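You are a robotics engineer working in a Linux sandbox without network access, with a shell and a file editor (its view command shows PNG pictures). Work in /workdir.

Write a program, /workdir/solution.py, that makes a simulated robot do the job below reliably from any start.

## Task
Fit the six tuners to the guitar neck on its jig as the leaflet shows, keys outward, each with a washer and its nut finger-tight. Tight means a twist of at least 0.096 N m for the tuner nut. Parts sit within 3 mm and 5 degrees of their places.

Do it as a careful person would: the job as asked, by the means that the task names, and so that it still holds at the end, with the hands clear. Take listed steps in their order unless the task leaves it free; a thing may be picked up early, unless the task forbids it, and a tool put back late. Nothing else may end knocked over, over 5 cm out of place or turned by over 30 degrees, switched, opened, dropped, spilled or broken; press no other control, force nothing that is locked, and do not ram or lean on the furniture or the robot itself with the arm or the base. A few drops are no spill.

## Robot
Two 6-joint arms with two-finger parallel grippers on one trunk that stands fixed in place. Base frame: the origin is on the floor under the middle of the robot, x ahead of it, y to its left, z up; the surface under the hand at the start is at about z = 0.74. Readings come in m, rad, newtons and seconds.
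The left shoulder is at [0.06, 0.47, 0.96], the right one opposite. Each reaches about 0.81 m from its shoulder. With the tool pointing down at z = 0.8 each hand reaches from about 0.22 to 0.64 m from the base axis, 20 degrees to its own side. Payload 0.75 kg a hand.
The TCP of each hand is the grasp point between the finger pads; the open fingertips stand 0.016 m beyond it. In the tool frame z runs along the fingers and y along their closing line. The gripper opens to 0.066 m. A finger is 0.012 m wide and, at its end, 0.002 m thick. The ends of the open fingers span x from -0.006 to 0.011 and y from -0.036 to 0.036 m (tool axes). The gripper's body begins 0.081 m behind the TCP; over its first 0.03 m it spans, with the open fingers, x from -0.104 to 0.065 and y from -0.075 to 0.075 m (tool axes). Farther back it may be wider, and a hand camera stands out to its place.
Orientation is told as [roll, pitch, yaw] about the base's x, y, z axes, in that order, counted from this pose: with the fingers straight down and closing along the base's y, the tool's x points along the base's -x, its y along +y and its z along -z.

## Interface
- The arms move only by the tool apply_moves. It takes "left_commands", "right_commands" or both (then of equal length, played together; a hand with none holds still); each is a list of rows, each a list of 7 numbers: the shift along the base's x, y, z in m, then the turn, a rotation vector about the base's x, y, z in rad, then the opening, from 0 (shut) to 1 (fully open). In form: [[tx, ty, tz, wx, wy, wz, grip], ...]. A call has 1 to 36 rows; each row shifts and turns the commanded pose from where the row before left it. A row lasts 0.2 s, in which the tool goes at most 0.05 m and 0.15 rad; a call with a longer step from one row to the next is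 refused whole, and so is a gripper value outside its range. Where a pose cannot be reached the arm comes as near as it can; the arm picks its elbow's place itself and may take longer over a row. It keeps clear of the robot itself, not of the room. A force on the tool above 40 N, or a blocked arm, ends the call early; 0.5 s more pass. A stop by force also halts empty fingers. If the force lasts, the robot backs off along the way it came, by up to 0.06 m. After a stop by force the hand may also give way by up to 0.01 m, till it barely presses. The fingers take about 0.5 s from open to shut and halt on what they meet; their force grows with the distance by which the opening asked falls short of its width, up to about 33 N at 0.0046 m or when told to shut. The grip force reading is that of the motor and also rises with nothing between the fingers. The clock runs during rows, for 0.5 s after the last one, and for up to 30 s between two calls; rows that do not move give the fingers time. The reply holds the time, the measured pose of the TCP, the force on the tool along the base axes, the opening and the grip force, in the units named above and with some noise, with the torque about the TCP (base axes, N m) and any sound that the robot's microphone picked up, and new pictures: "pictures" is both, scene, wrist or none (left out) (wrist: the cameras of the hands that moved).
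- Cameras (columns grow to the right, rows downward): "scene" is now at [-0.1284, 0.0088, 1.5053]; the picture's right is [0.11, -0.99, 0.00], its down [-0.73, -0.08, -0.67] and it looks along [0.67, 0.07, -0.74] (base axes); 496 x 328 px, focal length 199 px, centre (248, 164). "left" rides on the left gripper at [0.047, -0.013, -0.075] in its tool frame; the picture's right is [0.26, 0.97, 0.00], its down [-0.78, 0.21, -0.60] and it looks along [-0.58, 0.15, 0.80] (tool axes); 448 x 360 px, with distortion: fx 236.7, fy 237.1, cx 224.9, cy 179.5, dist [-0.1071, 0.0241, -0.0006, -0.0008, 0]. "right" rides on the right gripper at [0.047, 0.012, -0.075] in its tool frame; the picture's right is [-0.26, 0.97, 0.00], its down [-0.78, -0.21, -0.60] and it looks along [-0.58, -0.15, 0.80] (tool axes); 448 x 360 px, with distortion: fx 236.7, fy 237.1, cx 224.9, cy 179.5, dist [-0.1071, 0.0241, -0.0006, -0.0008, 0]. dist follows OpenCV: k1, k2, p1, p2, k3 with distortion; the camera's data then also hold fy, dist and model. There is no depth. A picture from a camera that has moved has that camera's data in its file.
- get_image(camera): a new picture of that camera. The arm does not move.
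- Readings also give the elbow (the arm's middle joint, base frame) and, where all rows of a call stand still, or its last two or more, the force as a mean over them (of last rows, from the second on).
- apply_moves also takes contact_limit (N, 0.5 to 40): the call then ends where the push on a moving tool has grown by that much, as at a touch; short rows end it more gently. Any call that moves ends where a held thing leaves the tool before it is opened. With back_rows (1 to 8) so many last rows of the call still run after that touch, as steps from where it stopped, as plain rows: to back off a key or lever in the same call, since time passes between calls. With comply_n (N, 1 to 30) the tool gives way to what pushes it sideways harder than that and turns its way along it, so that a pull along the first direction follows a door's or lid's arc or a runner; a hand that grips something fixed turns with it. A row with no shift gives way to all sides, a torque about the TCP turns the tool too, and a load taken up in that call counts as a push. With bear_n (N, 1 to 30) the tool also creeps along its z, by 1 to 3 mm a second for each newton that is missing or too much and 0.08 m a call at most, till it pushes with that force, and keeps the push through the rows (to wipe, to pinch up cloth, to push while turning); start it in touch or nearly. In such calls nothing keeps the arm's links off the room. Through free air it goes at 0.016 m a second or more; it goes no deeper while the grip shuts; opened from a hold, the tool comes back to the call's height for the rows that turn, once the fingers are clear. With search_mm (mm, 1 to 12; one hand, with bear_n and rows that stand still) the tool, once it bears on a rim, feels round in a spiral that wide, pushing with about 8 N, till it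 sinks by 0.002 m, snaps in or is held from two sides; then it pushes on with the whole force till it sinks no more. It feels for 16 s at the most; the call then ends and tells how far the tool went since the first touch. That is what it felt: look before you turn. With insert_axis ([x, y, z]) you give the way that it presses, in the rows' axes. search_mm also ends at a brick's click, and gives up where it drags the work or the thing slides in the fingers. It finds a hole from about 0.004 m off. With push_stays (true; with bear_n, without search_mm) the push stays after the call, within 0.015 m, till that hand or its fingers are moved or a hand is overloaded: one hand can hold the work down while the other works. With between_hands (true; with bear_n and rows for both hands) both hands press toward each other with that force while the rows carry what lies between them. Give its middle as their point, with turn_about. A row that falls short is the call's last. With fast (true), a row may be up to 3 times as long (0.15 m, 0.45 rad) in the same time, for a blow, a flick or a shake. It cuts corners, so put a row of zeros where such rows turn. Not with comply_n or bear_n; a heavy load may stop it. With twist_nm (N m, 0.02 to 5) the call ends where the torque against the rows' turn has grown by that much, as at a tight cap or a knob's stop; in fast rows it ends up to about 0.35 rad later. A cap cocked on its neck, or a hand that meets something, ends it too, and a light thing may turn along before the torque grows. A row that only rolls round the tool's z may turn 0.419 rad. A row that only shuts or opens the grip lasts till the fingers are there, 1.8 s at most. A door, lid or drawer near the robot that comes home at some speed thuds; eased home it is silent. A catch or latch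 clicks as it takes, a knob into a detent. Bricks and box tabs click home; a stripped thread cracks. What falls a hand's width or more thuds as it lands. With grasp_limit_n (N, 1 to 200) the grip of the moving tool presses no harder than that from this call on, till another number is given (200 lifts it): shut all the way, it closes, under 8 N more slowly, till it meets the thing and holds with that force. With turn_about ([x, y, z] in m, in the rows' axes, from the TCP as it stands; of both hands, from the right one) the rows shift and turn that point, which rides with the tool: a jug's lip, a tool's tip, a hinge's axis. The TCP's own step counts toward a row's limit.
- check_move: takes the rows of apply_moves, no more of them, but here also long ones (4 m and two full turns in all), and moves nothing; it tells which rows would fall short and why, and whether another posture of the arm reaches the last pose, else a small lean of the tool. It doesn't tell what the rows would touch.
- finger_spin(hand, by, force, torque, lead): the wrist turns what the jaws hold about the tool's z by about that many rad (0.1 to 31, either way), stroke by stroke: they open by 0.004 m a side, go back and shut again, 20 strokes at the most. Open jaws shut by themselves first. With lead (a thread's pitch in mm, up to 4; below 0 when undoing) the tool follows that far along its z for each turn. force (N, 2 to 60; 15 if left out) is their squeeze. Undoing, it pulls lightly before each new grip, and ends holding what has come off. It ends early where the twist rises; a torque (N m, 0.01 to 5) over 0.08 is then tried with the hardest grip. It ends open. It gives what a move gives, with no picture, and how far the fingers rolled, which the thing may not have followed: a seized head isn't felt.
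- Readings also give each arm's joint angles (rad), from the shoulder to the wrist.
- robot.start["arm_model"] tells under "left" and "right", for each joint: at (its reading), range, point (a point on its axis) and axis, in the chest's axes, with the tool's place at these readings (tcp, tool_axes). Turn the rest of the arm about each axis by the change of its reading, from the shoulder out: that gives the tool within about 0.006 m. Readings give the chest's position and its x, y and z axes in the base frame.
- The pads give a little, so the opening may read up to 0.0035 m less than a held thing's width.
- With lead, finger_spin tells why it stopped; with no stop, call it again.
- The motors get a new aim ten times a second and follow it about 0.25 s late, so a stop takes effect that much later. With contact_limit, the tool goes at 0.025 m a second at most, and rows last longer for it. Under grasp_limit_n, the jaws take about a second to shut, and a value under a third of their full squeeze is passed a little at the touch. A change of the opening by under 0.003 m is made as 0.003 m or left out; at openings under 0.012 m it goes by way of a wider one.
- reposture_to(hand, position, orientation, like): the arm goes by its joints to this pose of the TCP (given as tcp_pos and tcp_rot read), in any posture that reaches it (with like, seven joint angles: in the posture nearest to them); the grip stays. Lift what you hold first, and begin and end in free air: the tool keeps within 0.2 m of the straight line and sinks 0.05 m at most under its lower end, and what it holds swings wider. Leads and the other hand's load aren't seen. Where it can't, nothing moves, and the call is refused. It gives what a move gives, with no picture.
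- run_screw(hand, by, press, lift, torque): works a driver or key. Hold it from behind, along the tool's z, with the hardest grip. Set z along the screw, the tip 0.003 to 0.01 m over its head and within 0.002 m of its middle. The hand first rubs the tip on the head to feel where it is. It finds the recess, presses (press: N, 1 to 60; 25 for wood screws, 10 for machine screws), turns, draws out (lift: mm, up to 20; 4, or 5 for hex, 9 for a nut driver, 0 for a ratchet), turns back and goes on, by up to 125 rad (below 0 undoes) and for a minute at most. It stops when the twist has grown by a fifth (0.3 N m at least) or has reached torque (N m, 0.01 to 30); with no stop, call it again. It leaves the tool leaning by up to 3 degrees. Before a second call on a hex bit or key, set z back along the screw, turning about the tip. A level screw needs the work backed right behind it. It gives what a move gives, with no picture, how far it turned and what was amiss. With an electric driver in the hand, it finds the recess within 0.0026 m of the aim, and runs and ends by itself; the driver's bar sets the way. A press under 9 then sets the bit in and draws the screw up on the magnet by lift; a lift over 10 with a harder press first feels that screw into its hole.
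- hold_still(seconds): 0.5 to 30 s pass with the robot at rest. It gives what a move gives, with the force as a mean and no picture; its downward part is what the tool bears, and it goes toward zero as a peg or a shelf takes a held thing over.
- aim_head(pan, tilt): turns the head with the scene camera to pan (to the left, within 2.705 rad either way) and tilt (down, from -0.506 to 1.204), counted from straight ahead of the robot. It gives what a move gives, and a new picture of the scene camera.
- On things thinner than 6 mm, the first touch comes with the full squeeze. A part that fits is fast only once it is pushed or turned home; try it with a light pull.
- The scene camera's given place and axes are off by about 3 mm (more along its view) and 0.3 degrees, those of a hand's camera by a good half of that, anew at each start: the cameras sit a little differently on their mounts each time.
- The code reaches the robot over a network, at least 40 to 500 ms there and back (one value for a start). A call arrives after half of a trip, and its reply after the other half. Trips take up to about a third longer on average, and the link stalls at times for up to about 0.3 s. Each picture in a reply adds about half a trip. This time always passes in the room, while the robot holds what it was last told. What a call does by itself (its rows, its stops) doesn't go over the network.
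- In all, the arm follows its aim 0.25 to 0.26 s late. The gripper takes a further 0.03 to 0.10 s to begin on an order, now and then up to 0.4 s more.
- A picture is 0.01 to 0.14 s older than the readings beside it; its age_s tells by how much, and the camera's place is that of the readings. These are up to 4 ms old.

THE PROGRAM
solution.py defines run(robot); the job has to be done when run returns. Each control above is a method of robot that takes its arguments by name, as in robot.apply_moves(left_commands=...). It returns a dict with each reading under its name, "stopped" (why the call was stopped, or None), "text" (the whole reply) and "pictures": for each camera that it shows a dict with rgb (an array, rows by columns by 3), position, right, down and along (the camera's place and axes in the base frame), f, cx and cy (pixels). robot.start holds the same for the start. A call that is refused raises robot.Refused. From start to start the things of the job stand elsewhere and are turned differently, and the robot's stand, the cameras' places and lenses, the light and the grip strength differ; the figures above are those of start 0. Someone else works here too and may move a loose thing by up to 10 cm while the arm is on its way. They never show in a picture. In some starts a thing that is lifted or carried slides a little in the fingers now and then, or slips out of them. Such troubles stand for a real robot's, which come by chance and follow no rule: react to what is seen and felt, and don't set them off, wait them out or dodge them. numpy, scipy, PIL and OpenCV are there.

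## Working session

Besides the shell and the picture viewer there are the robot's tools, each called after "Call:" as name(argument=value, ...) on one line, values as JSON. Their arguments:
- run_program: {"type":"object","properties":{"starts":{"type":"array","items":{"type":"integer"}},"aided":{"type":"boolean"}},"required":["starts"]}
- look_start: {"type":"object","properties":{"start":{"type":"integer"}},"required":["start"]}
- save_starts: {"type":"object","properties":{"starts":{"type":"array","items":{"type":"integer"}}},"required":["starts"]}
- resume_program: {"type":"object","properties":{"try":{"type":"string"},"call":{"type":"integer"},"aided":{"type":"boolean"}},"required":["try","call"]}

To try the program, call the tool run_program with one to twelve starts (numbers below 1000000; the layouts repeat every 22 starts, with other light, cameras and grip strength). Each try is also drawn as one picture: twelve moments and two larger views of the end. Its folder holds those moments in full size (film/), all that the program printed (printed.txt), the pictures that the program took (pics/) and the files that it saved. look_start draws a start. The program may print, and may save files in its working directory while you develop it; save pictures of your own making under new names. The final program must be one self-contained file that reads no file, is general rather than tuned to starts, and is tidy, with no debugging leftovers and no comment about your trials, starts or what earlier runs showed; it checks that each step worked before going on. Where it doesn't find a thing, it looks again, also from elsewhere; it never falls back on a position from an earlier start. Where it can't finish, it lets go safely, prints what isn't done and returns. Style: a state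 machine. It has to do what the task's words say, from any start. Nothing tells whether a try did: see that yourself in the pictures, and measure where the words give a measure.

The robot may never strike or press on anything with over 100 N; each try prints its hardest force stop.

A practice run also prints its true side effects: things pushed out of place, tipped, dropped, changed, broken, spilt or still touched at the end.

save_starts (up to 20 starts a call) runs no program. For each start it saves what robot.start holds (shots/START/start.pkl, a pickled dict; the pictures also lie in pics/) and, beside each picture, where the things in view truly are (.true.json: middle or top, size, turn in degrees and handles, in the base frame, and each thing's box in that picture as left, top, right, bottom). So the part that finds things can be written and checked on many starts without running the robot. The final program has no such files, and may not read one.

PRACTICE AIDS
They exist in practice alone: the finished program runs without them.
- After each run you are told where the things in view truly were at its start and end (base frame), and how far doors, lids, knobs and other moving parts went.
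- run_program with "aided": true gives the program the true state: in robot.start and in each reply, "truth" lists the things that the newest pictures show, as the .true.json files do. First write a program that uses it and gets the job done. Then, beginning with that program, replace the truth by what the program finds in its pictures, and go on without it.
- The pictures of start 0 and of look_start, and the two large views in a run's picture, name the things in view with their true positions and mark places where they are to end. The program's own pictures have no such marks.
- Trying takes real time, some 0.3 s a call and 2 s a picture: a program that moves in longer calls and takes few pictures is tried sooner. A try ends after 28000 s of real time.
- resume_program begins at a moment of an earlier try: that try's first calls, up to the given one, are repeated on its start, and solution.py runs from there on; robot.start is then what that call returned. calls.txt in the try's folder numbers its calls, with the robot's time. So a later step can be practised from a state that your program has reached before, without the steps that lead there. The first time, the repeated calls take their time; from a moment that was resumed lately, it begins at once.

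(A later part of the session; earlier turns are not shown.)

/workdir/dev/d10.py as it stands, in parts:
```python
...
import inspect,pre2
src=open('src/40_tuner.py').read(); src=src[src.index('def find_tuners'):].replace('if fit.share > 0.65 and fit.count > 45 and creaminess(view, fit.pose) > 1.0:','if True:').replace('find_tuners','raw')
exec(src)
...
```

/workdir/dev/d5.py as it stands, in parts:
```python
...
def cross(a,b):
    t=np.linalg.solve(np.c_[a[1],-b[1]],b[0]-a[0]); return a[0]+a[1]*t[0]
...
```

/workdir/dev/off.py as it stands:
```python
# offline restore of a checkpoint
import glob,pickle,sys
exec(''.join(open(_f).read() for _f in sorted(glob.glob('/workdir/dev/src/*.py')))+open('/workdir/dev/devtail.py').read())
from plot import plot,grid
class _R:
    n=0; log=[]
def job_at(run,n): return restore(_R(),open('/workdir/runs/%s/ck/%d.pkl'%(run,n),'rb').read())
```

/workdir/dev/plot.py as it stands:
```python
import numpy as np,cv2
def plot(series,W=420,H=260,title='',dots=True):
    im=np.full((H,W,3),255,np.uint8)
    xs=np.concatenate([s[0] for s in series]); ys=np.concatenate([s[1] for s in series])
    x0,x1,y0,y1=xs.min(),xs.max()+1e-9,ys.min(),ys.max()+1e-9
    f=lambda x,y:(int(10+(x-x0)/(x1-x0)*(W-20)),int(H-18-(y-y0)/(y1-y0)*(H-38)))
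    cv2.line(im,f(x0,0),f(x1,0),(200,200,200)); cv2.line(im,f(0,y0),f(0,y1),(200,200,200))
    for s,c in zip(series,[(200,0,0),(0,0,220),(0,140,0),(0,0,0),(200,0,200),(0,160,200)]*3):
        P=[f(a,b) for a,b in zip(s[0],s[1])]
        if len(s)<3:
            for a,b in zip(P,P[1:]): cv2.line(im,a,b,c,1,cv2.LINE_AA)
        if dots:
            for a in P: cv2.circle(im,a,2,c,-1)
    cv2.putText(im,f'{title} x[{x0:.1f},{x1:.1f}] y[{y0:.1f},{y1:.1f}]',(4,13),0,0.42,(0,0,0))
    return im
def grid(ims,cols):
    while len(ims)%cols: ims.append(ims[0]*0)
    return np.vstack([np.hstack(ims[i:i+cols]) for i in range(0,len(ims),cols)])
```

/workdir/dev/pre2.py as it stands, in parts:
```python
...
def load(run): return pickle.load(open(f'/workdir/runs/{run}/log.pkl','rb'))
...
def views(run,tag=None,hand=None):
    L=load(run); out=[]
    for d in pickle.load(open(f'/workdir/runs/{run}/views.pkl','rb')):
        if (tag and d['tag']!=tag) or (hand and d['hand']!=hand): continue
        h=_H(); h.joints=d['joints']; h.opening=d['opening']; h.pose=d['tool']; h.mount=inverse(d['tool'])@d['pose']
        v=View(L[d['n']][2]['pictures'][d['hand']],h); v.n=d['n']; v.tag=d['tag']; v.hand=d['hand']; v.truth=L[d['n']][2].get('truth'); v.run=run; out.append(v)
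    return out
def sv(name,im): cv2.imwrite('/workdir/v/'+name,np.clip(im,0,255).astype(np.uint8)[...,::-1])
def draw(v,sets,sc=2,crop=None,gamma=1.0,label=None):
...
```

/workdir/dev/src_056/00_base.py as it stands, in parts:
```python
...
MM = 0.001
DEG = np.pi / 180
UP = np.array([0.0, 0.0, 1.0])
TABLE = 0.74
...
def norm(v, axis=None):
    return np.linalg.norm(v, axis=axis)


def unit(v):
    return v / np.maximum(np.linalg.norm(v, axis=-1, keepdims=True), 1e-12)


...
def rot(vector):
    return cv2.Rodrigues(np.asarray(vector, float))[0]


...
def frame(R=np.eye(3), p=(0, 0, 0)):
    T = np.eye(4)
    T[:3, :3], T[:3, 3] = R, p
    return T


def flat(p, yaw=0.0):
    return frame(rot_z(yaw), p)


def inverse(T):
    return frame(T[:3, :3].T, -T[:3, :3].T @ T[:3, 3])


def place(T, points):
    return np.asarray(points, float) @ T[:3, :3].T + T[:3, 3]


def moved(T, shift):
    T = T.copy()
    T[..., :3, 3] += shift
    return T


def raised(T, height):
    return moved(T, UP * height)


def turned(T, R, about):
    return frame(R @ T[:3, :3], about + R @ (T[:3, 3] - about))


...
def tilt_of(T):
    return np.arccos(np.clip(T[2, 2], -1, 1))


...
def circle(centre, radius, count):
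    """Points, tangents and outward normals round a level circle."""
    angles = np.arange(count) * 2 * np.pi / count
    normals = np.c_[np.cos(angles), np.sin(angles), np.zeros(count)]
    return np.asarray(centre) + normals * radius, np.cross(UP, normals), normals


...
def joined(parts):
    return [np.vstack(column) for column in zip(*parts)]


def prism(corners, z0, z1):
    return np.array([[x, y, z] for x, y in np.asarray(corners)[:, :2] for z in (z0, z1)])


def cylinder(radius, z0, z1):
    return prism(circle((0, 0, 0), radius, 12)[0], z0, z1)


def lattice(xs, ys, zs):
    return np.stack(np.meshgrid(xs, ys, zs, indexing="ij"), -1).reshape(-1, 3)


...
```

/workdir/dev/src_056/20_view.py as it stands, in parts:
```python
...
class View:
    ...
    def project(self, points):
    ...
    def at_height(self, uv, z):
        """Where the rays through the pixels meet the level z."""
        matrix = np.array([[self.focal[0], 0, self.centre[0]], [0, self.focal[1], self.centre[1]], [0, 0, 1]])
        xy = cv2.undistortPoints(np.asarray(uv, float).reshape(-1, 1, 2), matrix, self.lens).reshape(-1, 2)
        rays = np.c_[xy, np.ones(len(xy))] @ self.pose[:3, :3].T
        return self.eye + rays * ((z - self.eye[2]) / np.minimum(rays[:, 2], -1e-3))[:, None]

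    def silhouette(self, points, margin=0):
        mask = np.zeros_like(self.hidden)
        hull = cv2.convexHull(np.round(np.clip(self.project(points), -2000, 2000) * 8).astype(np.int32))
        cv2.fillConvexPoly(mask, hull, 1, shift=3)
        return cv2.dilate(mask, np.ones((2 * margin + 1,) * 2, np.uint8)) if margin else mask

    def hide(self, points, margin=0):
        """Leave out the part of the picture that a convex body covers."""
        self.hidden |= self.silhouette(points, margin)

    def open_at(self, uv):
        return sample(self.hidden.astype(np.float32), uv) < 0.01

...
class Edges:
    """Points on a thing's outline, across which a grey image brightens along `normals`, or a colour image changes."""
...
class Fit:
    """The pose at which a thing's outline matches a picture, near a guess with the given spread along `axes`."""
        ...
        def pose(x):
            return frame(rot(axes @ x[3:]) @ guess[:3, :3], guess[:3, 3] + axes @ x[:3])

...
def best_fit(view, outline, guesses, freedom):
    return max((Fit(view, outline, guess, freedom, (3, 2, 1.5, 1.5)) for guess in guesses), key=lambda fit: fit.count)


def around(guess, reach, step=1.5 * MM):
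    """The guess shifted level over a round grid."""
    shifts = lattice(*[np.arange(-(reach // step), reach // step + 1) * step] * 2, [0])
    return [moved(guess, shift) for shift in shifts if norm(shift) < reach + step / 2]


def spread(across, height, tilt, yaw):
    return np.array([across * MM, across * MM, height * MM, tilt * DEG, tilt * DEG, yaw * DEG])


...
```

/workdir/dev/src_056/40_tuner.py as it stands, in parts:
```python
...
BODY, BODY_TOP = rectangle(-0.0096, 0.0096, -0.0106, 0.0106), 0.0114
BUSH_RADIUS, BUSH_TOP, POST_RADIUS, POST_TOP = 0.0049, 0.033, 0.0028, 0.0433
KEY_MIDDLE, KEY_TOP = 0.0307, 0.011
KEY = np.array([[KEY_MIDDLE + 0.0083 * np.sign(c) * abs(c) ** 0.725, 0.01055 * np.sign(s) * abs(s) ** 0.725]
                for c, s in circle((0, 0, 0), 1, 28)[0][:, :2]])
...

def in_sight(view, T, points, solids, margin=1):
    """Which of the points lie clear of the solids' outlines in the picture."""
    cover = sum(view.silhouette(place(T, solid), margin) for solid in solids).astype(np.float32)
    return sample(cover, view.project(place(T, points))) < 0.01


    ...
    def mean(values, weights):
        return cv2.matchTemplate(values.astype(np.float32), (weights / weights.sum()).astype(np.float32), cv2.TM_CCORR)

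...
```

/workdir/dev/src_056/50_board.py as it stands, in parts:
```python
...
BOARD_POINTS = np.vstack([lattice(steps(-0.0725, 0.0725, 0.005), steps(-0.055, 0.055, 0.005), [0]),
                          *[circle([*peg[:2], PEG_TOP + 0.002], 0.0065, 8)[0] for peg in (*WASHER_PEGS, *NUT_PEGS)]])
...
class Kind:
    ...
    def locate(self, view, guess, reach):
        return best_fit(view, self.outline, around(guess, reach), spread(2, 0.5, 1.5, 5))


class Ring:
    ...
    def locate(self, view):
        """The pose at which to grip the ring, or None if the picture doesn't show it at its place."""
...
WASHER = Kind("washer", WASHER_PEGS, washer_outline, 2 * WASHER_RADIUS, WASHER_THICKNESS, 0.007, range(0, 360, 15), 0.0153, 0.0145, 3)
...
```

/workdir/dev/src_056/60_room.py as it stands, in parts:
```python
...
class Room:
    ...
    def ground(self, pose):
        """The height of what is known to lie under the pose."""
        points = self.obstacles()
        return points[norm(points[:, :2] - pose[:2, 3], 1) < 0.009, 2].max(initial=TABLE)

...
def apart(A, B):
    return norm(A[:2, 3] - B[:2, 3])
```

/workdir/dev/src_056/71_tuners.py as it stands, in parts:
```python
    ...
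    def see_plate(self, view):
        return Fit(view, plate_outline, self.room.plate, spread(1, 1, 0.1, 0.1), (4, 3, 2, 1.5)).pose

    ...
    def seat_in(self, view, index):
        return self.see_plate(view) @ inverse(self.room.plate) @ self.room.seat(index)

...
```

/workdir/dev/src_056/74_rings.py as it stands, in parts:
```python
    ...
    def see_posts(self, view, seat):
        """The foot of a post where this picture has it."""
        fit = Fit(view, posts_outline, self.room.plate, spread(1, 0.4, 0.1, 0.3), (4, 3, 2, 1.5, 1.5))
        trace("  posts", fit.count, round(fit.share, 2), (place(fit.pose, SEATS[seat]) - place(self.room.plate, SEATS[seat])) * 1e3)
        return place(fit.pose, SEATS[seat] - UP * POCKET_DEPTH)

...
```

View /workdir/v/a.png

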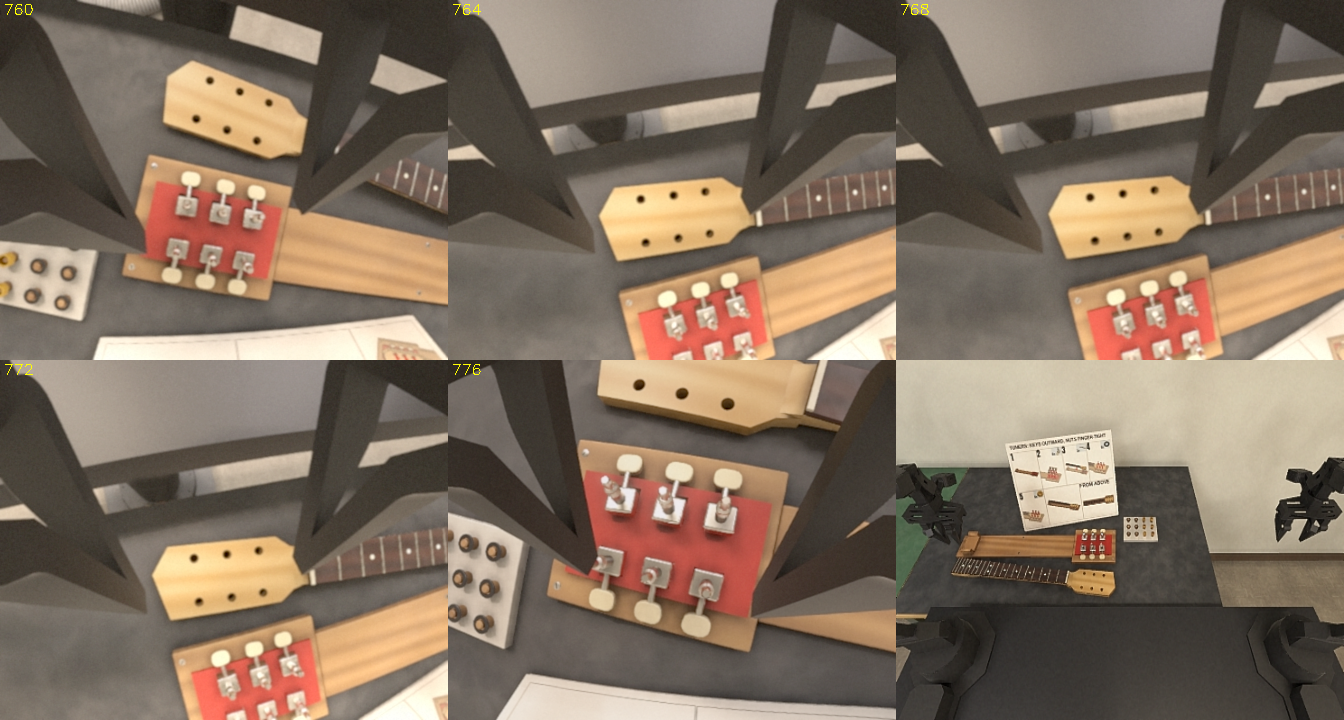

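```bash
cd /workdir/dev; cat > y8.py <<'EOF'
exec(open('off.py').read())
from pre2 import views,load,draw,sv
L=load('057_start24'); job,_=job_at('057_start24',774)
V=[v for v in views('057_start24') if 775<v.n<781]
ims=[]
for v in V:
    seat=job.seat_in(v,1)
    ims.append(draw(v,[place(job.seat_in(v,k),circle(UP*POST_TOP,POST_RADIUS,12)[0]) for k in range(6)],3,(place(seat,UP*0.02),70),0.8))
    print([(t['centre'],t['yaw'],t['tilt']) for t in v.truth or L[v.n-1][2]['truth'] if t['name']=='tuner' and t['tilt']], seat[:3,3], (job.see_plate(v)-job.room.plate)[:3,3]*1e3)
sv('a.png',np.hstack(ims))
EOF
python3 y8.py; sed -n '1,/== pick_neck/p' ../runs/057_start24/out.txt | grep -E "^(plan|sunk|!!|truth|== with|== take|in hand)" | cut -c1-110 | awk '/^plan/{printf "\n%s",$0; next} /^in hand/{printf " |ih %s",$4; next} {printf " | %s",substr($0,1,28)}'
```

```text
[([0.404, 0.116, 0.773], -91.0, 11), ([0.403, 0.154, 0.773], -90.0, 11), ([0.404, 0.077, 0.773], -86.0, 11)] [0.41 0.15 0.75] [ 0.   -0.71  0.1 ]
[([0.404, 0.116, 0.773], -91.0, 11), ([0.403, 0.154, 0.773], -90.0, 11), ([0.404, 0.077, 0.773], -86.0, 11)] [0.41 0.15 0.75] [-0.22  0.53 -0.07]
[([0.404, 0.116, 0.773], -91.0, 11), ([0.403, 0.154, 0.773], -90.0, 11), ([0.404, 0.077, 0.773], -86.0, 11)] [0.41 0.15 0.75] [-0.21  0.62 -0.17]

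plan left [308.9  -76.32] lean -12 az 100 cost 0.97 seat 0 spot None |ih 0.6 | sunk 2.7 | truth [(0, [0.752, 0.795])]
plan left [381.91 -58.77] lean -24 az 230 cost 1.17 seat 1 spot None | !! TROUBLE Lost a part slipp
plan left [390.   -73.79] lean -24 az 230 cost 1.25 seat 1 spot None |ih 0.59 | sunk 0.0 | == withdraw_tuner [114]
plan left [389.7  -75.75] lean -24 az 200 cost 1.71 seat 1 spot None |ih 0.62 | sunk 3.0 | truth [(0, [0.752, 0.795])]
plan right [ 291.2  -197.31] lean 38 az 250 cost 3.08 seat 2 spot None |ih 0.84 | == withdraw_tuner [186]
plan right [ 391.41 -163.31] lean 38 az 220 cost 3.14 seat 2 spot None |ih 0.63 | == withdraw_tuner [224]
plan right [ 395.38 -162.16] lean 12 az 120 cost 0.43 seat 2 spot [330.   -33.33]
plan left [329.66 -33.62] lean -12 az 260 cost 0.64 seat 2 spot None |ih 0.73 | sunk 2.5 | truth [(0, [0.752, 0.795])]
plan right [ 291.3  -197.53] lean 38 az 90 cost 3.29 seat 3 spot None |ih 0.41 | == withdraw_tuner [309]
plan right [ 293.17 -192.48] lean 12 az 270 cost 0.43 seat 3 spot [300.  -62.5]
plan left [296.7 -65.4] lean -12 az 230 cost 0.68 seat 3 spot None |ih 0.6 | == withdraw_tuner [375]
plan left [295.02 -64.73] lean -12 az 260 cost 0.8 seat 3 spot None |ih 0.76 | sunk 2.9 | truth [(0, [0.752, 0.795])]
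plan right [ 567.91 -230.21] lean 30 az 250 cost 2.11 seat 4 spot None |ih 0.86 | sunk 1.1 | == withdraw_tuner [454]
plan right [ 567.28 -229.42] lean 30 az 250 cost 2.64 seat 4 spot None |ih 0.93 | == withdraw_tuner [489]
plan right [ 567.41 -227.01] lean 30 az 250 cost 3.23 seat 4 spot None |ih 0.86 | sunk 0.9 | == withdraw_tuner [529]
plan right [ 570.64 -225.21] lean -12 az 160 cost 0.48 seat 4 spot [330.   -33.33]
plan left [331.26 -34.09] lean 12 az 100 cost 0.7 seat 4 spot None |ih 0.18 | == withdraw_tuner [583]
plan left [330.01 -34.82] lean -12 az 260 cost 0.81 seat 4 spot None |ih 0.35 | == withdraw_tuner [616]
plan left [330.38 -34.15] lean 0 az 230 cost 1.02 seat 4 spot None |ih 0.73 | sunk 2.7 | truth [(0, [0.752, 0.795])]
plan right [ 667.76 -131.61] lean -36 az 90 cost 1.2 seat 5 spot [330.   -33.33]
plan left [332.1  -32.78] lean 12 az 260 cost 0.66 seat 5 spot None |ih 0.68 | sunk 2.6 | truth [(0, [0.752, 0.795])]
```

View /workdir/v/a.png

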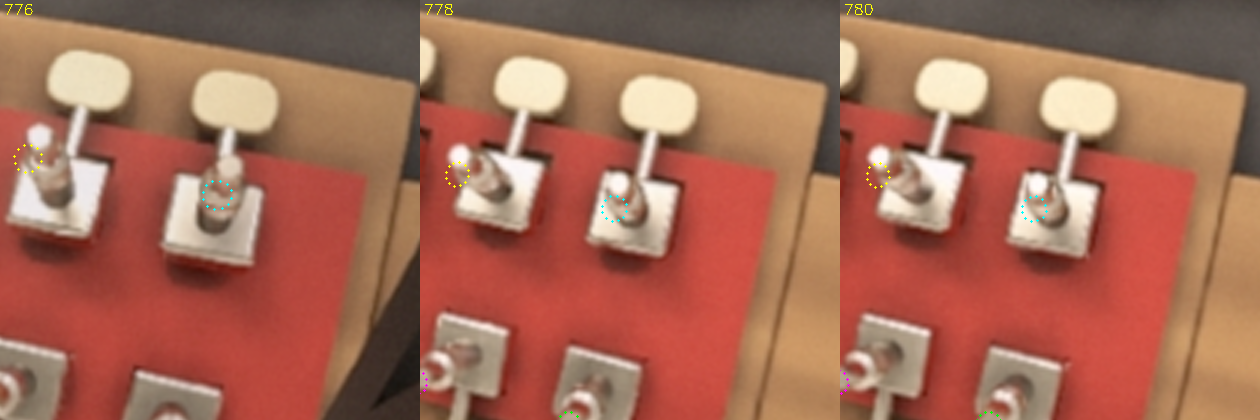

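```bash
cd /workdir/dev; cat > st.py <<'EOF'
import glob,re,collections,sys
R=[]
for d in sorted(glob.glob('/workdir/runs/*')):
    n=int(d.split('/')[-1][:3])
    if n not in (53,57) and n<58: continue
    try: L=open(d+'/out.txt').read().split('\n')
    except: continue
    cur=None
    for l in L:
        m=re.match(r'plan (left|right) \[.*\] lean (\S+) az (\S+) cost (\S+) seat (\d) spot (.*)',l)
        if m: cur=dict(run=d.split('/')[-1],hand=m[1],lean=int(float(m[2])),az=int(float(m[3])),cost=float(m[4]),seat=int(m[5]),spot=m[6]!='None',st='',ih=None); continue
        if not cur or cur['spot']: continue
        if l.startswith('in hand') and cur['ih'] is None: cur['ih']=float(l.split()[3])
        if l.startswith('== '):
            s=l.split()[1]
            if s in('withdraw_tuner','take_tuner_out','next_step','recover') and cur['st']: cur['res']=s[:4]+':'+cur['st'][:4]; R.append(cur); cur=None
            elif s in('seat_tuner','slide_tuner','right_tuner','check_tuner'): cur['st']=s
for key in (lambda r:(r['hand'],r['lean']),lambda r:min(int(r['cost']*2)/2,3.5),lambda r:min(r['az'],360-r['az'])//20*20):
    T=collections.defaultdict(collections.Counter)
    for r in R: T[key(r)][r['res']]+=1
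    for k in sorted(T): print(k,sum(T[k].values()),dict(T[k]))
    print()
EOF
python3 st.py
```

```text
('left', -24) 8 {'with:seat': 2, 'next:chec': 4, 'reco:seat': 1, 'with:righ': 1}
('left', -12) 12 {'next:chec': 7, 'with:slid': 3, 'with:seat': 1, 'with:righ': 1}
('left', 0) 8 {'reco:seat': 1, 'next:chec': 6, 'with:slid': 1}
('left', 12) 8 {'next:chec': 7, 'with:seat': 1}
('left', 22) 4 {'next:chec': 4}
('left', 38) 1 {'with:righ': 1}
('right', -24) 17 {'next:chec': 14, 'take:chec': 2, 'with:seat': 1}
('right', -12) 27 {'next:chec': 17, 'with:slid': 3, 'with:righ': 4, 'with:seat': 3}
('right', 0) 14 {'next:chec': 11, 'take:chec': 1, 'with:slid': 2}
('right', 12) 40 {'next:chec': 31, 'with:slid': 5, 'with:righ': 4}
('right', 22) 21 {'with:righ': 2, 'next:chec': 15, 'with:seat': 2, 'with:slid': 2}
('right', 30) 33 {'next:chec': 21, 'with:righ': 10, 'with:slid': 2}
('right', 38) 13 {'take:chec': 1, 'next:chec': 6, 'with:righ': 3, 'with:slid': 2, 'with:seat': 1}

0.0 9 {'take:chec': 1, 'next:chec': 6, 'with:slid': 2}
0.5 77 {'next:chec': 52, 'with:slid': 11, 'reco:seat': 1, 'with:righ': 8, 'with:seat': 5}
1.0 46 {'with:righ': 3, 'next:chec': 37, 'take:chec': 1, 'with:slid': 3, 'with:seat': 1, 'reco:seat': 1}
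1.5 32 {'next:chec': 22, 'with:seat': 2, 'take:chec': 1, 'with:righ': 7}
2.0 16 {'with:seat': 1, 'next:chec': 13, 'with:righ': 2}
2.5 10 {'next:chec': 8, 'with:slid': 1, 'with:righ': 1}
3.0 11 {'with:seat': 2, 'with:righ': 4, 'next:chec': 2, 'with:slid': 3}
3.5 5 {'take:chec': 1, 'with:righ': 1, 'next:chec': 3}

60 5 {'with:righ': 2, 'next:chec': 3}
80 8 {'next:chec': 6, 'take:chec': 1, 'with:seat': 1}
100 104 {'with:seat': 6, 'next:chec': 66, 'with:slid': 15, 'take:chec': 1, 'with:righ': 16}
120 60 {'next:chec': 45, 'with:righ': 7, 'take:chec': 2, 'reco:seat': 2, 'with:seat': 1, 'with:slid': 3}
140 17 {'next:chec': 14, 'with:seat': 1, 'with:righ': 1, 'with:slid': 1}
160 12 {'next:chec': 9, 'with:seat': 2, 'with:slid': 1}
```

```bash
cd /workdir/dev; cat > y9.py <<'EOF'
exec(open('off.py').read())
from pre2 import views,load,draw,sv
import re
trace=lambda *a:None
def old(kind,view,guess):
    fit = kind.locate(view, guess, 1.6 * MM)
    if fit.share < 0.5:
        fit = best_fit(view, kind.outline, [T for z in (-4, -2, 0, 2) for T in around(raised(guess, z * MM), 4.6 * MM)], spread(2, 2, 10, 5))
    return fit
def new(kind,view,guess,along=0.4):
    ray=unit(guess[:3,3]-view.eye); y=view.tool[:3,1]; x=unit(np.cross(y,ray)); axes=np.c_[x,np.cross(ray,x),ray]
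    def f(tilts,reach): return max((Fit(view,kind.outline,moved(turned(guess,rot(y*t*DEG),guess[:3,3]),axes@s),np.array([1.5*MM,MM,along*MM,3*DEG,3*DEG,3*DEG]),(3,2,1.5,1.5),axes) for t in tilts for s in lattice(reach,[0],[0])*MM),key=lambda f:f.count)
    fit=f((0,),(0,-1.5,1.5))
    if fit.share<0.75: fit=f((0,-8,8,-16,16),(0,-1.5,1.5,-3,3))
    return fit
D=[]
for d in sorted(glob.glob('/workdir/runs/057*')):
    run=d.split('/')[-1]; L=load(run); V=views(run,'place_ring')
    ns=[int(x) for x in re.findall(r'== place_ring \[(\d+)\]',open(d+'/out.txt').read())]
    for n in ns:
        job,_=job_at(run,n); v=next((v for v in V if v.n>n),None)
        if v is None: continue
        kind=job.kind; guess=v.tool@job.held
        tr=L[v.n][2].get('truth') or L[v.n-1][2]['truth']
        ts=[t for t in tr if t['name']==('fibre washer' if kind is WASHER else 'tuner nut') and t['centre'][2]>0.79]
        if not ts: continue
        fa,fb=old(kind,v,guess),new(kind,v,guess)
        v.hide(place(fb.pose,kind.body),1); foot=job.see_posts(v,job.seat)
        pl=job.room.plate[:2,3]; ends=[t['centre'][:2] for e in L[::-1][:400] for t in e[2].get('truth',[]) if t['name']=='tuner']
        keys=np.array(ends); keys=keys[keys[:,0]>keys[:,0].mean()]
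        tp=np.array([0.05*round((keys[:,0].mean()-0.0395-0.043)/0.05)+0.043,0]) 
        if not len(ts): continue
        cs=np.array([t['centre'][:2] for e in L[n:n+400] for t in e[2].get('truth',[]) if t['name']=='fibre washer' and t['centre'][2]<0.7795 and t['centre'][2]>0.778 and norm(t['centre'][:2]-foot[:2])<0.018])
        post=cs.mean(0) if len(cs) else np.array([0.468,0.104])
        true=np.array(ts[0]['centre'][:2])-post
        ray=unit(guess[:3,3]-v.eye); h=unit(ray[:2])
        e=[((T[:2,3]-foot[:2])-true)@h*1e3 for T in (guess,fa.pose,fb.pose)]
        D.append((kind.name,round(job.lean/DEG),*e,fa.share,fb.share,ts[0]['tilt'],tilt_of(fb.pose)/DEG,run[4:],n))
pickle.dump(D,open('D.pkl','wb'))
for k in('washer','nut'):
  for lo,hi in((-60,-30),(-30,-1),(0,13),(14,31)):
    X=np.array([d[2:7] for d in D if d[0]==k and lo<=d[1]<=hi])
    if len(X): print(k,lo,hi,len(X),'mean',X[:,:3].mean(0),'sd',X[:,:3].std(0),'max',np.abs(X[:,:3]).max(0),'share min',X[:,3:].min(0))
print([np.round(d[1:9],1).tolist() for d in D if d[7]>5])
EOF
python3 y9.py
```

```text
washer -60 -30 7 mean [-0.76  2.09 -0.15] sd [1.37 1.65 1.33] max [3.04 5.08 2.42] share min [0.56 0.42]
washer -30 -1 16 mean [-0.39  0.55  0.16] sd [1.15 0.97 1.01] max [2.43 2.87 2.73] share min [0.57 0.57]
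washer 0 13 10 mean [-0.47  0.16  0.  ] sd [0.94 0.53 0.56] max [1.96 1.19 1.04] share min [0.63 0.74]
washer 14 31 33 mean [0.33 0.27 0.26] sd [0.88 0.53 0.54] max [2.13 1.35 1.35] share min [0.76 0.76]
nut -60 -30 2 mean [-0.52  0.62 -0.16] sd [0.59 0.19 0.41] max [1.11 0.81 0.57] share min [0.78 0.82]
nut -30 -1 8 mean [-0.35 -0.34 -0.34] sd [0.83 0.7  0.72] max [2.28 1.67 1.96] share min [0.78 0.82]
nut 0 13 19 mean [-0.25  0.16  0.15] sd [0.95 0.53 0.54] max [2.14 1.27 1.38] share min [0.64 0.67]
nut 14 31 14 mean [-0.12 -0.14 -0.08] sd [0.75 0.39 0.43] max [1.2  0.68 0.67] share min [0.55 0.57]
[[-12.0, -1.6, -0.7, -1.1, 0.7, 0.7, 6.0, 4.3], [12.0, 2.0, 0.1, 0.2, 0.8, 0.8, 6.0, 1.1], [-12.0, 2.4, 2.9, 2.7, 0.8, 1.0, 8.0, 5.1], [-12.0, -0.3, 1.2, 0.6, 0.7, 0.8, 7.0, 4.4], [30.0, -0.1, 0.7, 0.6, 1.0, 1.0, 8.0, 3.7], [22.0, -0.7, -0.4, -0.4, 0.9, 0.9, 8.0, 1.8], [22.0, 1.6, 0.9, 0.9, 0.9, 0.9, 9.0, 2.4], [0.0, -1.2, -0.1, -0.4, 0.7, 0.9, 9.0, 4.6], [30.0, 0.2, 0.1, 0.0, 0.8, 0.8, 7.0, 3.2], [0.0, -0.9, 1.2, 1.0, 0.6, 0.7, 17.0, 4.1], [0.0, -0.5, 0.7, 0.4, 0.7, 0.8, 13.0, 3.9], [30.0, 1.0, 0.3, 0.4, 1.0, 1.0, 6.0, 1.5], [22.0, -1.1, 0.1, 0.0, 1.0, 1.0, 6.0, 3.1], [-36.0, -1.2, 1.4, -0.4, 0.8, 0.9, 6.0, 5.5], [-12.0, 0.4, 1.7, 1.2, 0.9, 1.0, 6.0, 3.6], [-12.0, -1.1, 0.4, -0.1, 0.9, 1.0, 7.0, 4.4], [22.0, -1.5, 0.4, 0.3, 1.0, 1.0, 6.0, 0.2], [30.0, 0.5, 0.6, 0.7, 0.8, 0.8, 16.0, 1.2], [-36.0, 0.2, 5.1, 1.1, 1.0, 0.5, 14.0, 6.2]]
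```

```bash
cd /workdir/dev; cat > y10.py <<'EOF'
from pre2 import *
ims=[]; C=[]
for d in sorted(glob.glob('/workdir/runs/056*')):
    run=d.split('/')[-1]; L=load(run); seen=[]
    for v in views(run,'toppled')[::-1]:
        tr=v.truth or L[v.n-1][2].get('truth',[])
        for t in tr:
            if t['name']=='tuner' and (t['tilt']>3 or t['centre'][2]>0.765):
                u=v.project(np.array(t['centre']))
                if norm(u-v.centre)<150 and v.open_at(u[None])[0]:
                    C.append((run,v.n,t))
                    if sum(norm(np.array(t['centre'])-s)<0.004 for s in seen)<2:
                        seen.append(np.array(t['centre'])); ims.append(cv2.resize(draw(v,[],3,(t['centre'],50),0.8,'%s %d t%d'%(run[9:],v.n,t['tilt'])),(220,220)))
pickle.dump(C,open('top.pkl','wb'))
while len(ims)%6: ims.append(ims[0]*0)
sv('a.png',np.vstack([np.hstack(ims[i:i+6]) for i in range(0,len(ims),6)]))
EOF
python3 y10.py
```

```text
(no output)
```

View /workdir/v/a.png

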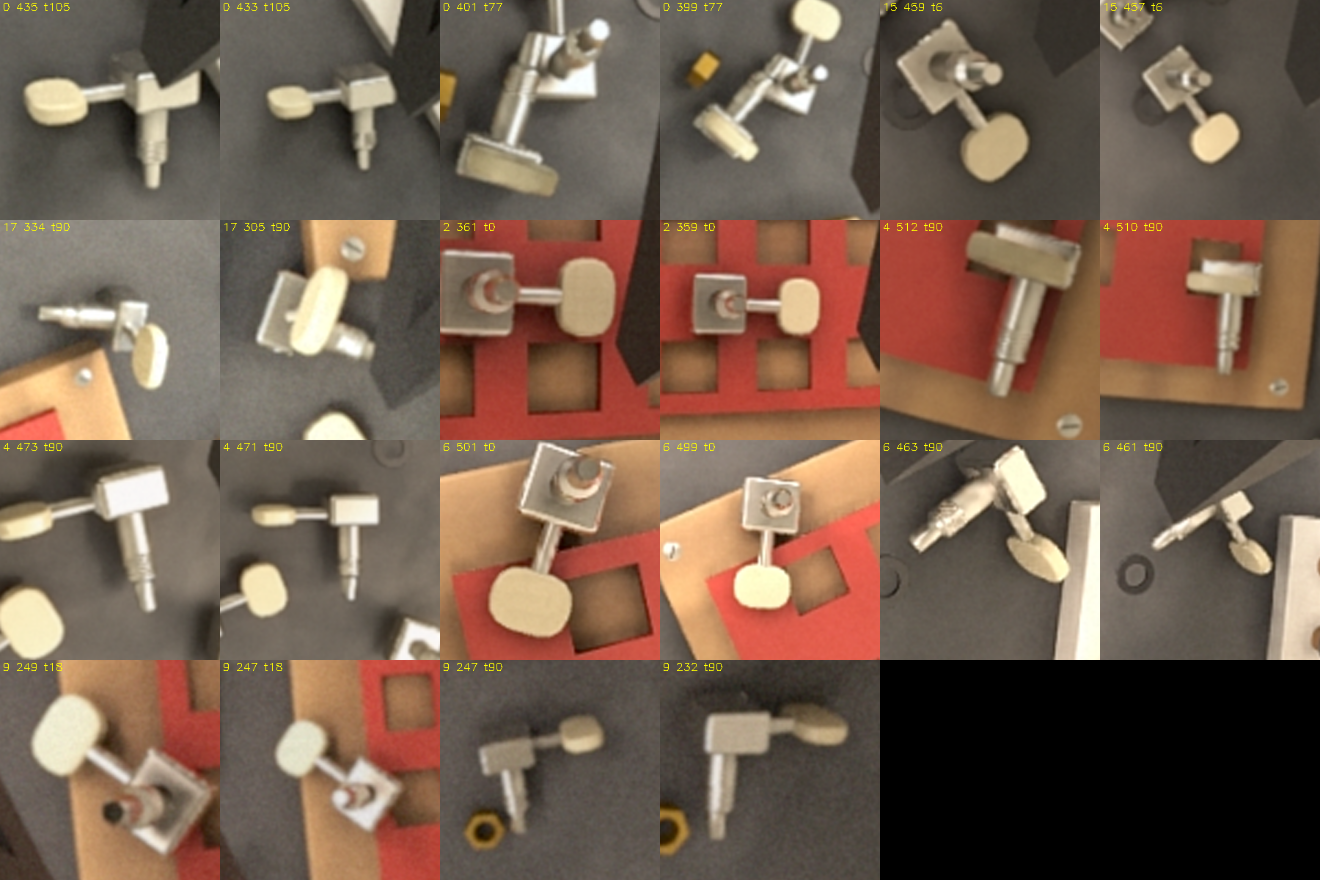

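```bash
cd /workdir/dev; cat src/30_fingers_plate.py | sed -n '/^# -.*jig/,$p' | head -40; cat > e.py <<'EOF'
from ed import *
s=open('src/40_tuner.py').read()
s=s.rstrip('\n')+'''


def any_way_up_outline(view, T):
    """The silhouette of a tuner in any position."""
    eye, parts = place(inverse(T), view.eye), []
    for solid in TUNER_SOLIDS:
        corners = solid[cv2.convexHull(view.project(place(T, solid)).astype(np.float32), returnPoints=False)[:, 0]]
        sides = [(a + (b - a) * k, unit(b - a)) for a, b in zip(corners, np.roll(corners, -1, 0))
                 for count in [int(norm(b - a) / 0.0015) + 1] for k in (np.arange(count) + 0.5) / count]
        points, tangents = np.moveaxis(np.array(sides), 1, 0)
        inward = unit(np.cross(tangents, points - eye))
        inward *= np.sign(((solid.mean(0) - points) * inward).sum(1))[:, None]
        keep = in_sight(view, T, points, [other for other in TUNER_SOLIDS if other is not solid])
        parts.append((points[keep], tangents[keep], inward[keep]))
    return [Edges(view.blue, *joined(parts), 8)]


def find_fallen_tuner(view, ground):
    """The best fit of a tuner, whichever way up, to a bright patch in the open part of the picture; None without one.

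    `ground` gives the height of what lies under a pose.
    """
    light = np.log(cv2.GaussianBlur(view.blue, (0, 0), 0.8) + 8)
    size = int(0.034 * view.focal[0] / (view.eye[2] - TABLE)) | 1
    bright = np.clip(cv2.morphologyEx(light, cv2.MORPH_TOPHAT, np.ones((size, size))) / 0.2 - 1.3, -1, 1) * (1 - view.hidden)
    _, _, stats, centres = cv2.connectedComponentsWithStats((bright > 0).astype(np.uint8))
    matches = []
    for centre in centres[1:][np.abs(np.log(stats[1:, 4] / (0.4 * size ** 2))) < 1.3]:
        spot = flat(view.at_height([centre], TABLE + 0.015)[0])
        spot[2, 3] = ground(spot)
        if apart(spot, view.pose) > view.eye[2] - TABLE:
            continue
        for T in [spot @ flat((0, 0, 0), yaw * DEG) @ rest for rest in TUNER_RESTS for yaw in range(0, 360, 10)]:
            cover = np.max([view.silhouette(place(T, solid)) for solid in TUNER_SOLIDS], 0)
            x, y, width, height = cv2.boundingRect(cover)
            patch = np.pad(bright, size // 2)[y:y + height + size - 1, x:x + width + size - 1]
            _, score, _, shift = cv2.minMaxLoc(cv2.matchTemplate(patch, cover[y:y + height, x:x + width].astype(np.float32), cv2.TM_CCORR))
            here, there = view.at_height([centre, centre + shift - size // 2], spot[2, 3] + 0.01)
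            matches.append((score, moved(T, there - here)))
    guesses = [T for _, T in sorted(matches, key=lambda match: -match[0])[:12]]
    fits = [Fit(view, any_way_up_outline, T, spread(2, 1.5, 8, 8), (5, 4, 3, 2, 1.5, 1.5)) for T in guesses]
    return max(fits, key=lambda fit: fit.count * fit.share, default=None)
'''
s=s.replace('''

def in_sight(''','''TUNER_SOLIDS = [prism(BODY, 0, BODY_TOP), cylinder(BUSH_RADIUS, BODY_TOP, BUSH_TOP), cylinder(POST_RADIUS, BUSH_TOP, POST_TOP),
                cylinder(0.002, 0.0096, 0.0225)[:, ::-1] + UP * 0.008, prism(KEY, 0.005, KEY_TOP)]


def resting(turn):
    """The pose of a tuner that is turned so and rests on the origin."""
    points = np.vstack(TUNER_SOLIDS) @ rot(turn).T
    return frame(rot(turn), -np.r_[rot(turn)[:2] @ [0.01, 0, 0.015], points[:, 2].min()])


TUNER_RESTS = [resting(np.zeros(3))] + [resting(np.array(axis) * angle * DEG) for axis in ((1, 0, 0), (-1, 0, 0), (0, -1, 0))
                                        for angle in (90, 102)]


def in_sight(''',1)
open('src/40_tuner.py','w').write(s)
EOF
python3 e.py; cat > y11.py <<'EOF'
exec(open('off.py').read())
from pre2 import views,load,draw,sv
import time
C=pickle.load(open('top.pkl','rb')); ims=[]; cache={}
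for run,n,t in C:
    if run not in cache: cache[run]=(views(run,'toppled'),job_at(run,max(int(f.split('/')[-1][:-4]) for f in glob.glob(f'/workdir/runs/{run}/ck/*')))[0],load(run))
    V,job,L=cache[run]; v=next(v for v in V if v.n==n); h0=v.hidden.copy(); room=job.room; room.loose_tuners=[]
    off=np.r_[room.plate[:2,3]-[0.05*round((room.plate[0,3]-0.043)/0.05)+0.043,0.05*round((room.plate[1,3]-0.016)/0.05)+0.016],0]
    for o in v.truth or L[n-1][2]['truth']:
        if o['name']=='tuner' and norm(np.array(o['centre'])-t['centre'])>0.03: v.hide(cylinder(0.028,TABLE,TABLE+0.03)+np.r_[o['centre'][:2],0]+off,2)
    v.hide(place(room.board,BOARD_POINTS),3)
    t0=time.time(); fit=find_fallen_tuner(v,room.ground); v.hidden=h0
    if fit is None: print(run,n,'none'); continue
    T=fit.pose; c=place(T,[0.0147,0,0.0217])
    print(run[9:],n,'tilt',t['tilt'],round(tilt_of(T)/DEG),fit.count,round(fit.share,2),(c-t['centre']-off)*1e3,'%.1fs'%(time.time()-t0))
    ims.append(cv2.resize(draw(v,[place(T,any_way_up_outline(v,T)[0].points)],3,(t['centre'],50),0.8,'%s %d %.2f'%(run[9:],v.n,fit.share)),(190,190)))
while len(ims)%7: ims.append(ims[0]*0)
sv('a.png',np.vstack([np.hstack(ims[i:i+7]) for i in range(0,len(ims),7)]))
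EOF
python3 y11.py
```

```text
# ---------------------------------------------------------------- the jig

PLATE_TOP, POCKET_DEPTH = 0.756, 0.004
PLATE = rectangle(-0.0431, 0.0431, -0.077, 0.073)
POCKET = rectangle(-0.01025, 0.01025, -0.0113, 0.0113)
SEATS = np.array([[x, y, 0] for y in (0.038, 0, -0.038) for x in (0.025, -0.025)])
JIG_POINTS = np.vstack([lattice(steps(-0.07, 0.07, 0.007), steps(-0.09, 0.085, 0.007), [-0.004]),
                        lattice(steps(-0.043, 0.043, 0.005), steps(-0.077, 0.073, 0.005), [0]),
                        lattice(steps(-0.048, 0.048, 0.008), steps(0.085, 0.56, 0.008), [-0.004]),
                        lattice(steps(-0.048, 0.048, 0.008), steps(0.48, 0.54, 0.008), [0.01, 0.03])])
PLATE_PATTERN = Pattern(MM, (grown(PLATE, 0.011), -1), (PLATE, 1), *[(POCKET + seat[:2], -3) for seat in SEATS])
LEAFLET_PATTERN = Pattern(4 * MM, (rectangle(-0.02, 0.02, -0.28, 0.28), -1), (rectangle(0, 0.02, -0.225, 0.225), 0),
                          (rectangle(0, 0.02, -0.205, 0.205), 1))


def is_red(view):
    return (view.red > 1.9 * view.green) & (view.red > 1.9 * view.blue) & (view.red > 60)


def plate_outline(view, T):
    parts = [polygon(PLATE, 0, 0.004, 0.03)]
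    for seat in SEATS:
        points, tangents, normals = polygon(POCKET + seat[:2], 0, 0.003)
        parts.append((points, tangents, -normals))
    points, tangents, normals = joined(parts)
    wall = facing(view, T, points, normals)
    redness, red = view.red - 1.45 * view.green, is_red(view).astype(np.float32)

    def red_inside(hits, across):
        return sample(red, hits + 3 * across) > 0.5

    return [Edges(redness, points[k], tangents[k], -normals[k], 12, weight, red_inside)
            for k, weight in ((~wall, 1.0), (wall, 0.01))]


def locate_plate(view, guess):
    """The plate's pose in a hand picture whose camera may be a few centimetres and degrees off."""
    rough, _ = PLATE_PATTERN.search(view, is_red(view) * 100.0, guess, 0.05, np.arange(-10, 11, 2.5))
    return Fit(view, plate_outline, rough, spread(20, 20, 8, 8), (12, 9, 6, 4, 2.5, 1.5, 1.5))

0 435 tilt 105 101 83 0.63 [-1.28 -0.57 -1.54] 1.4s
0 433 tilt 105 101 98 0.75 [-1.37 -0.08 -1.52] 1.9s
0 401 tilt 77 104 21 0.16 [76.33 63.97  8.08] 5.0s
0 399 tilt 77 87 48 0.34 [150.59 127.56  -1.65] 4.5sTraceback (most recent call last):
  File "/workdir/dev/y11.py", line 12, in <module>
    t0=time.time(); fit=find_fallen_tuner(v,room.ground); v.hidden=h0
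                        ~~~~~~~~~~~~~~~~~^^^^^^^^^^^^^^^
  File "<string>", line 937, in find_fallen_tuner
cv2.error: OpenCV(4.12.0) /io/opencv/modules/imgproc/src/templmatch.cpp:587: error: (-215:Assertion failed) corr.rows <= img.rows + templ.rows - 1 && corr.cols <= img.cols + templ.cols - 1 in function 'crossCorr'
```

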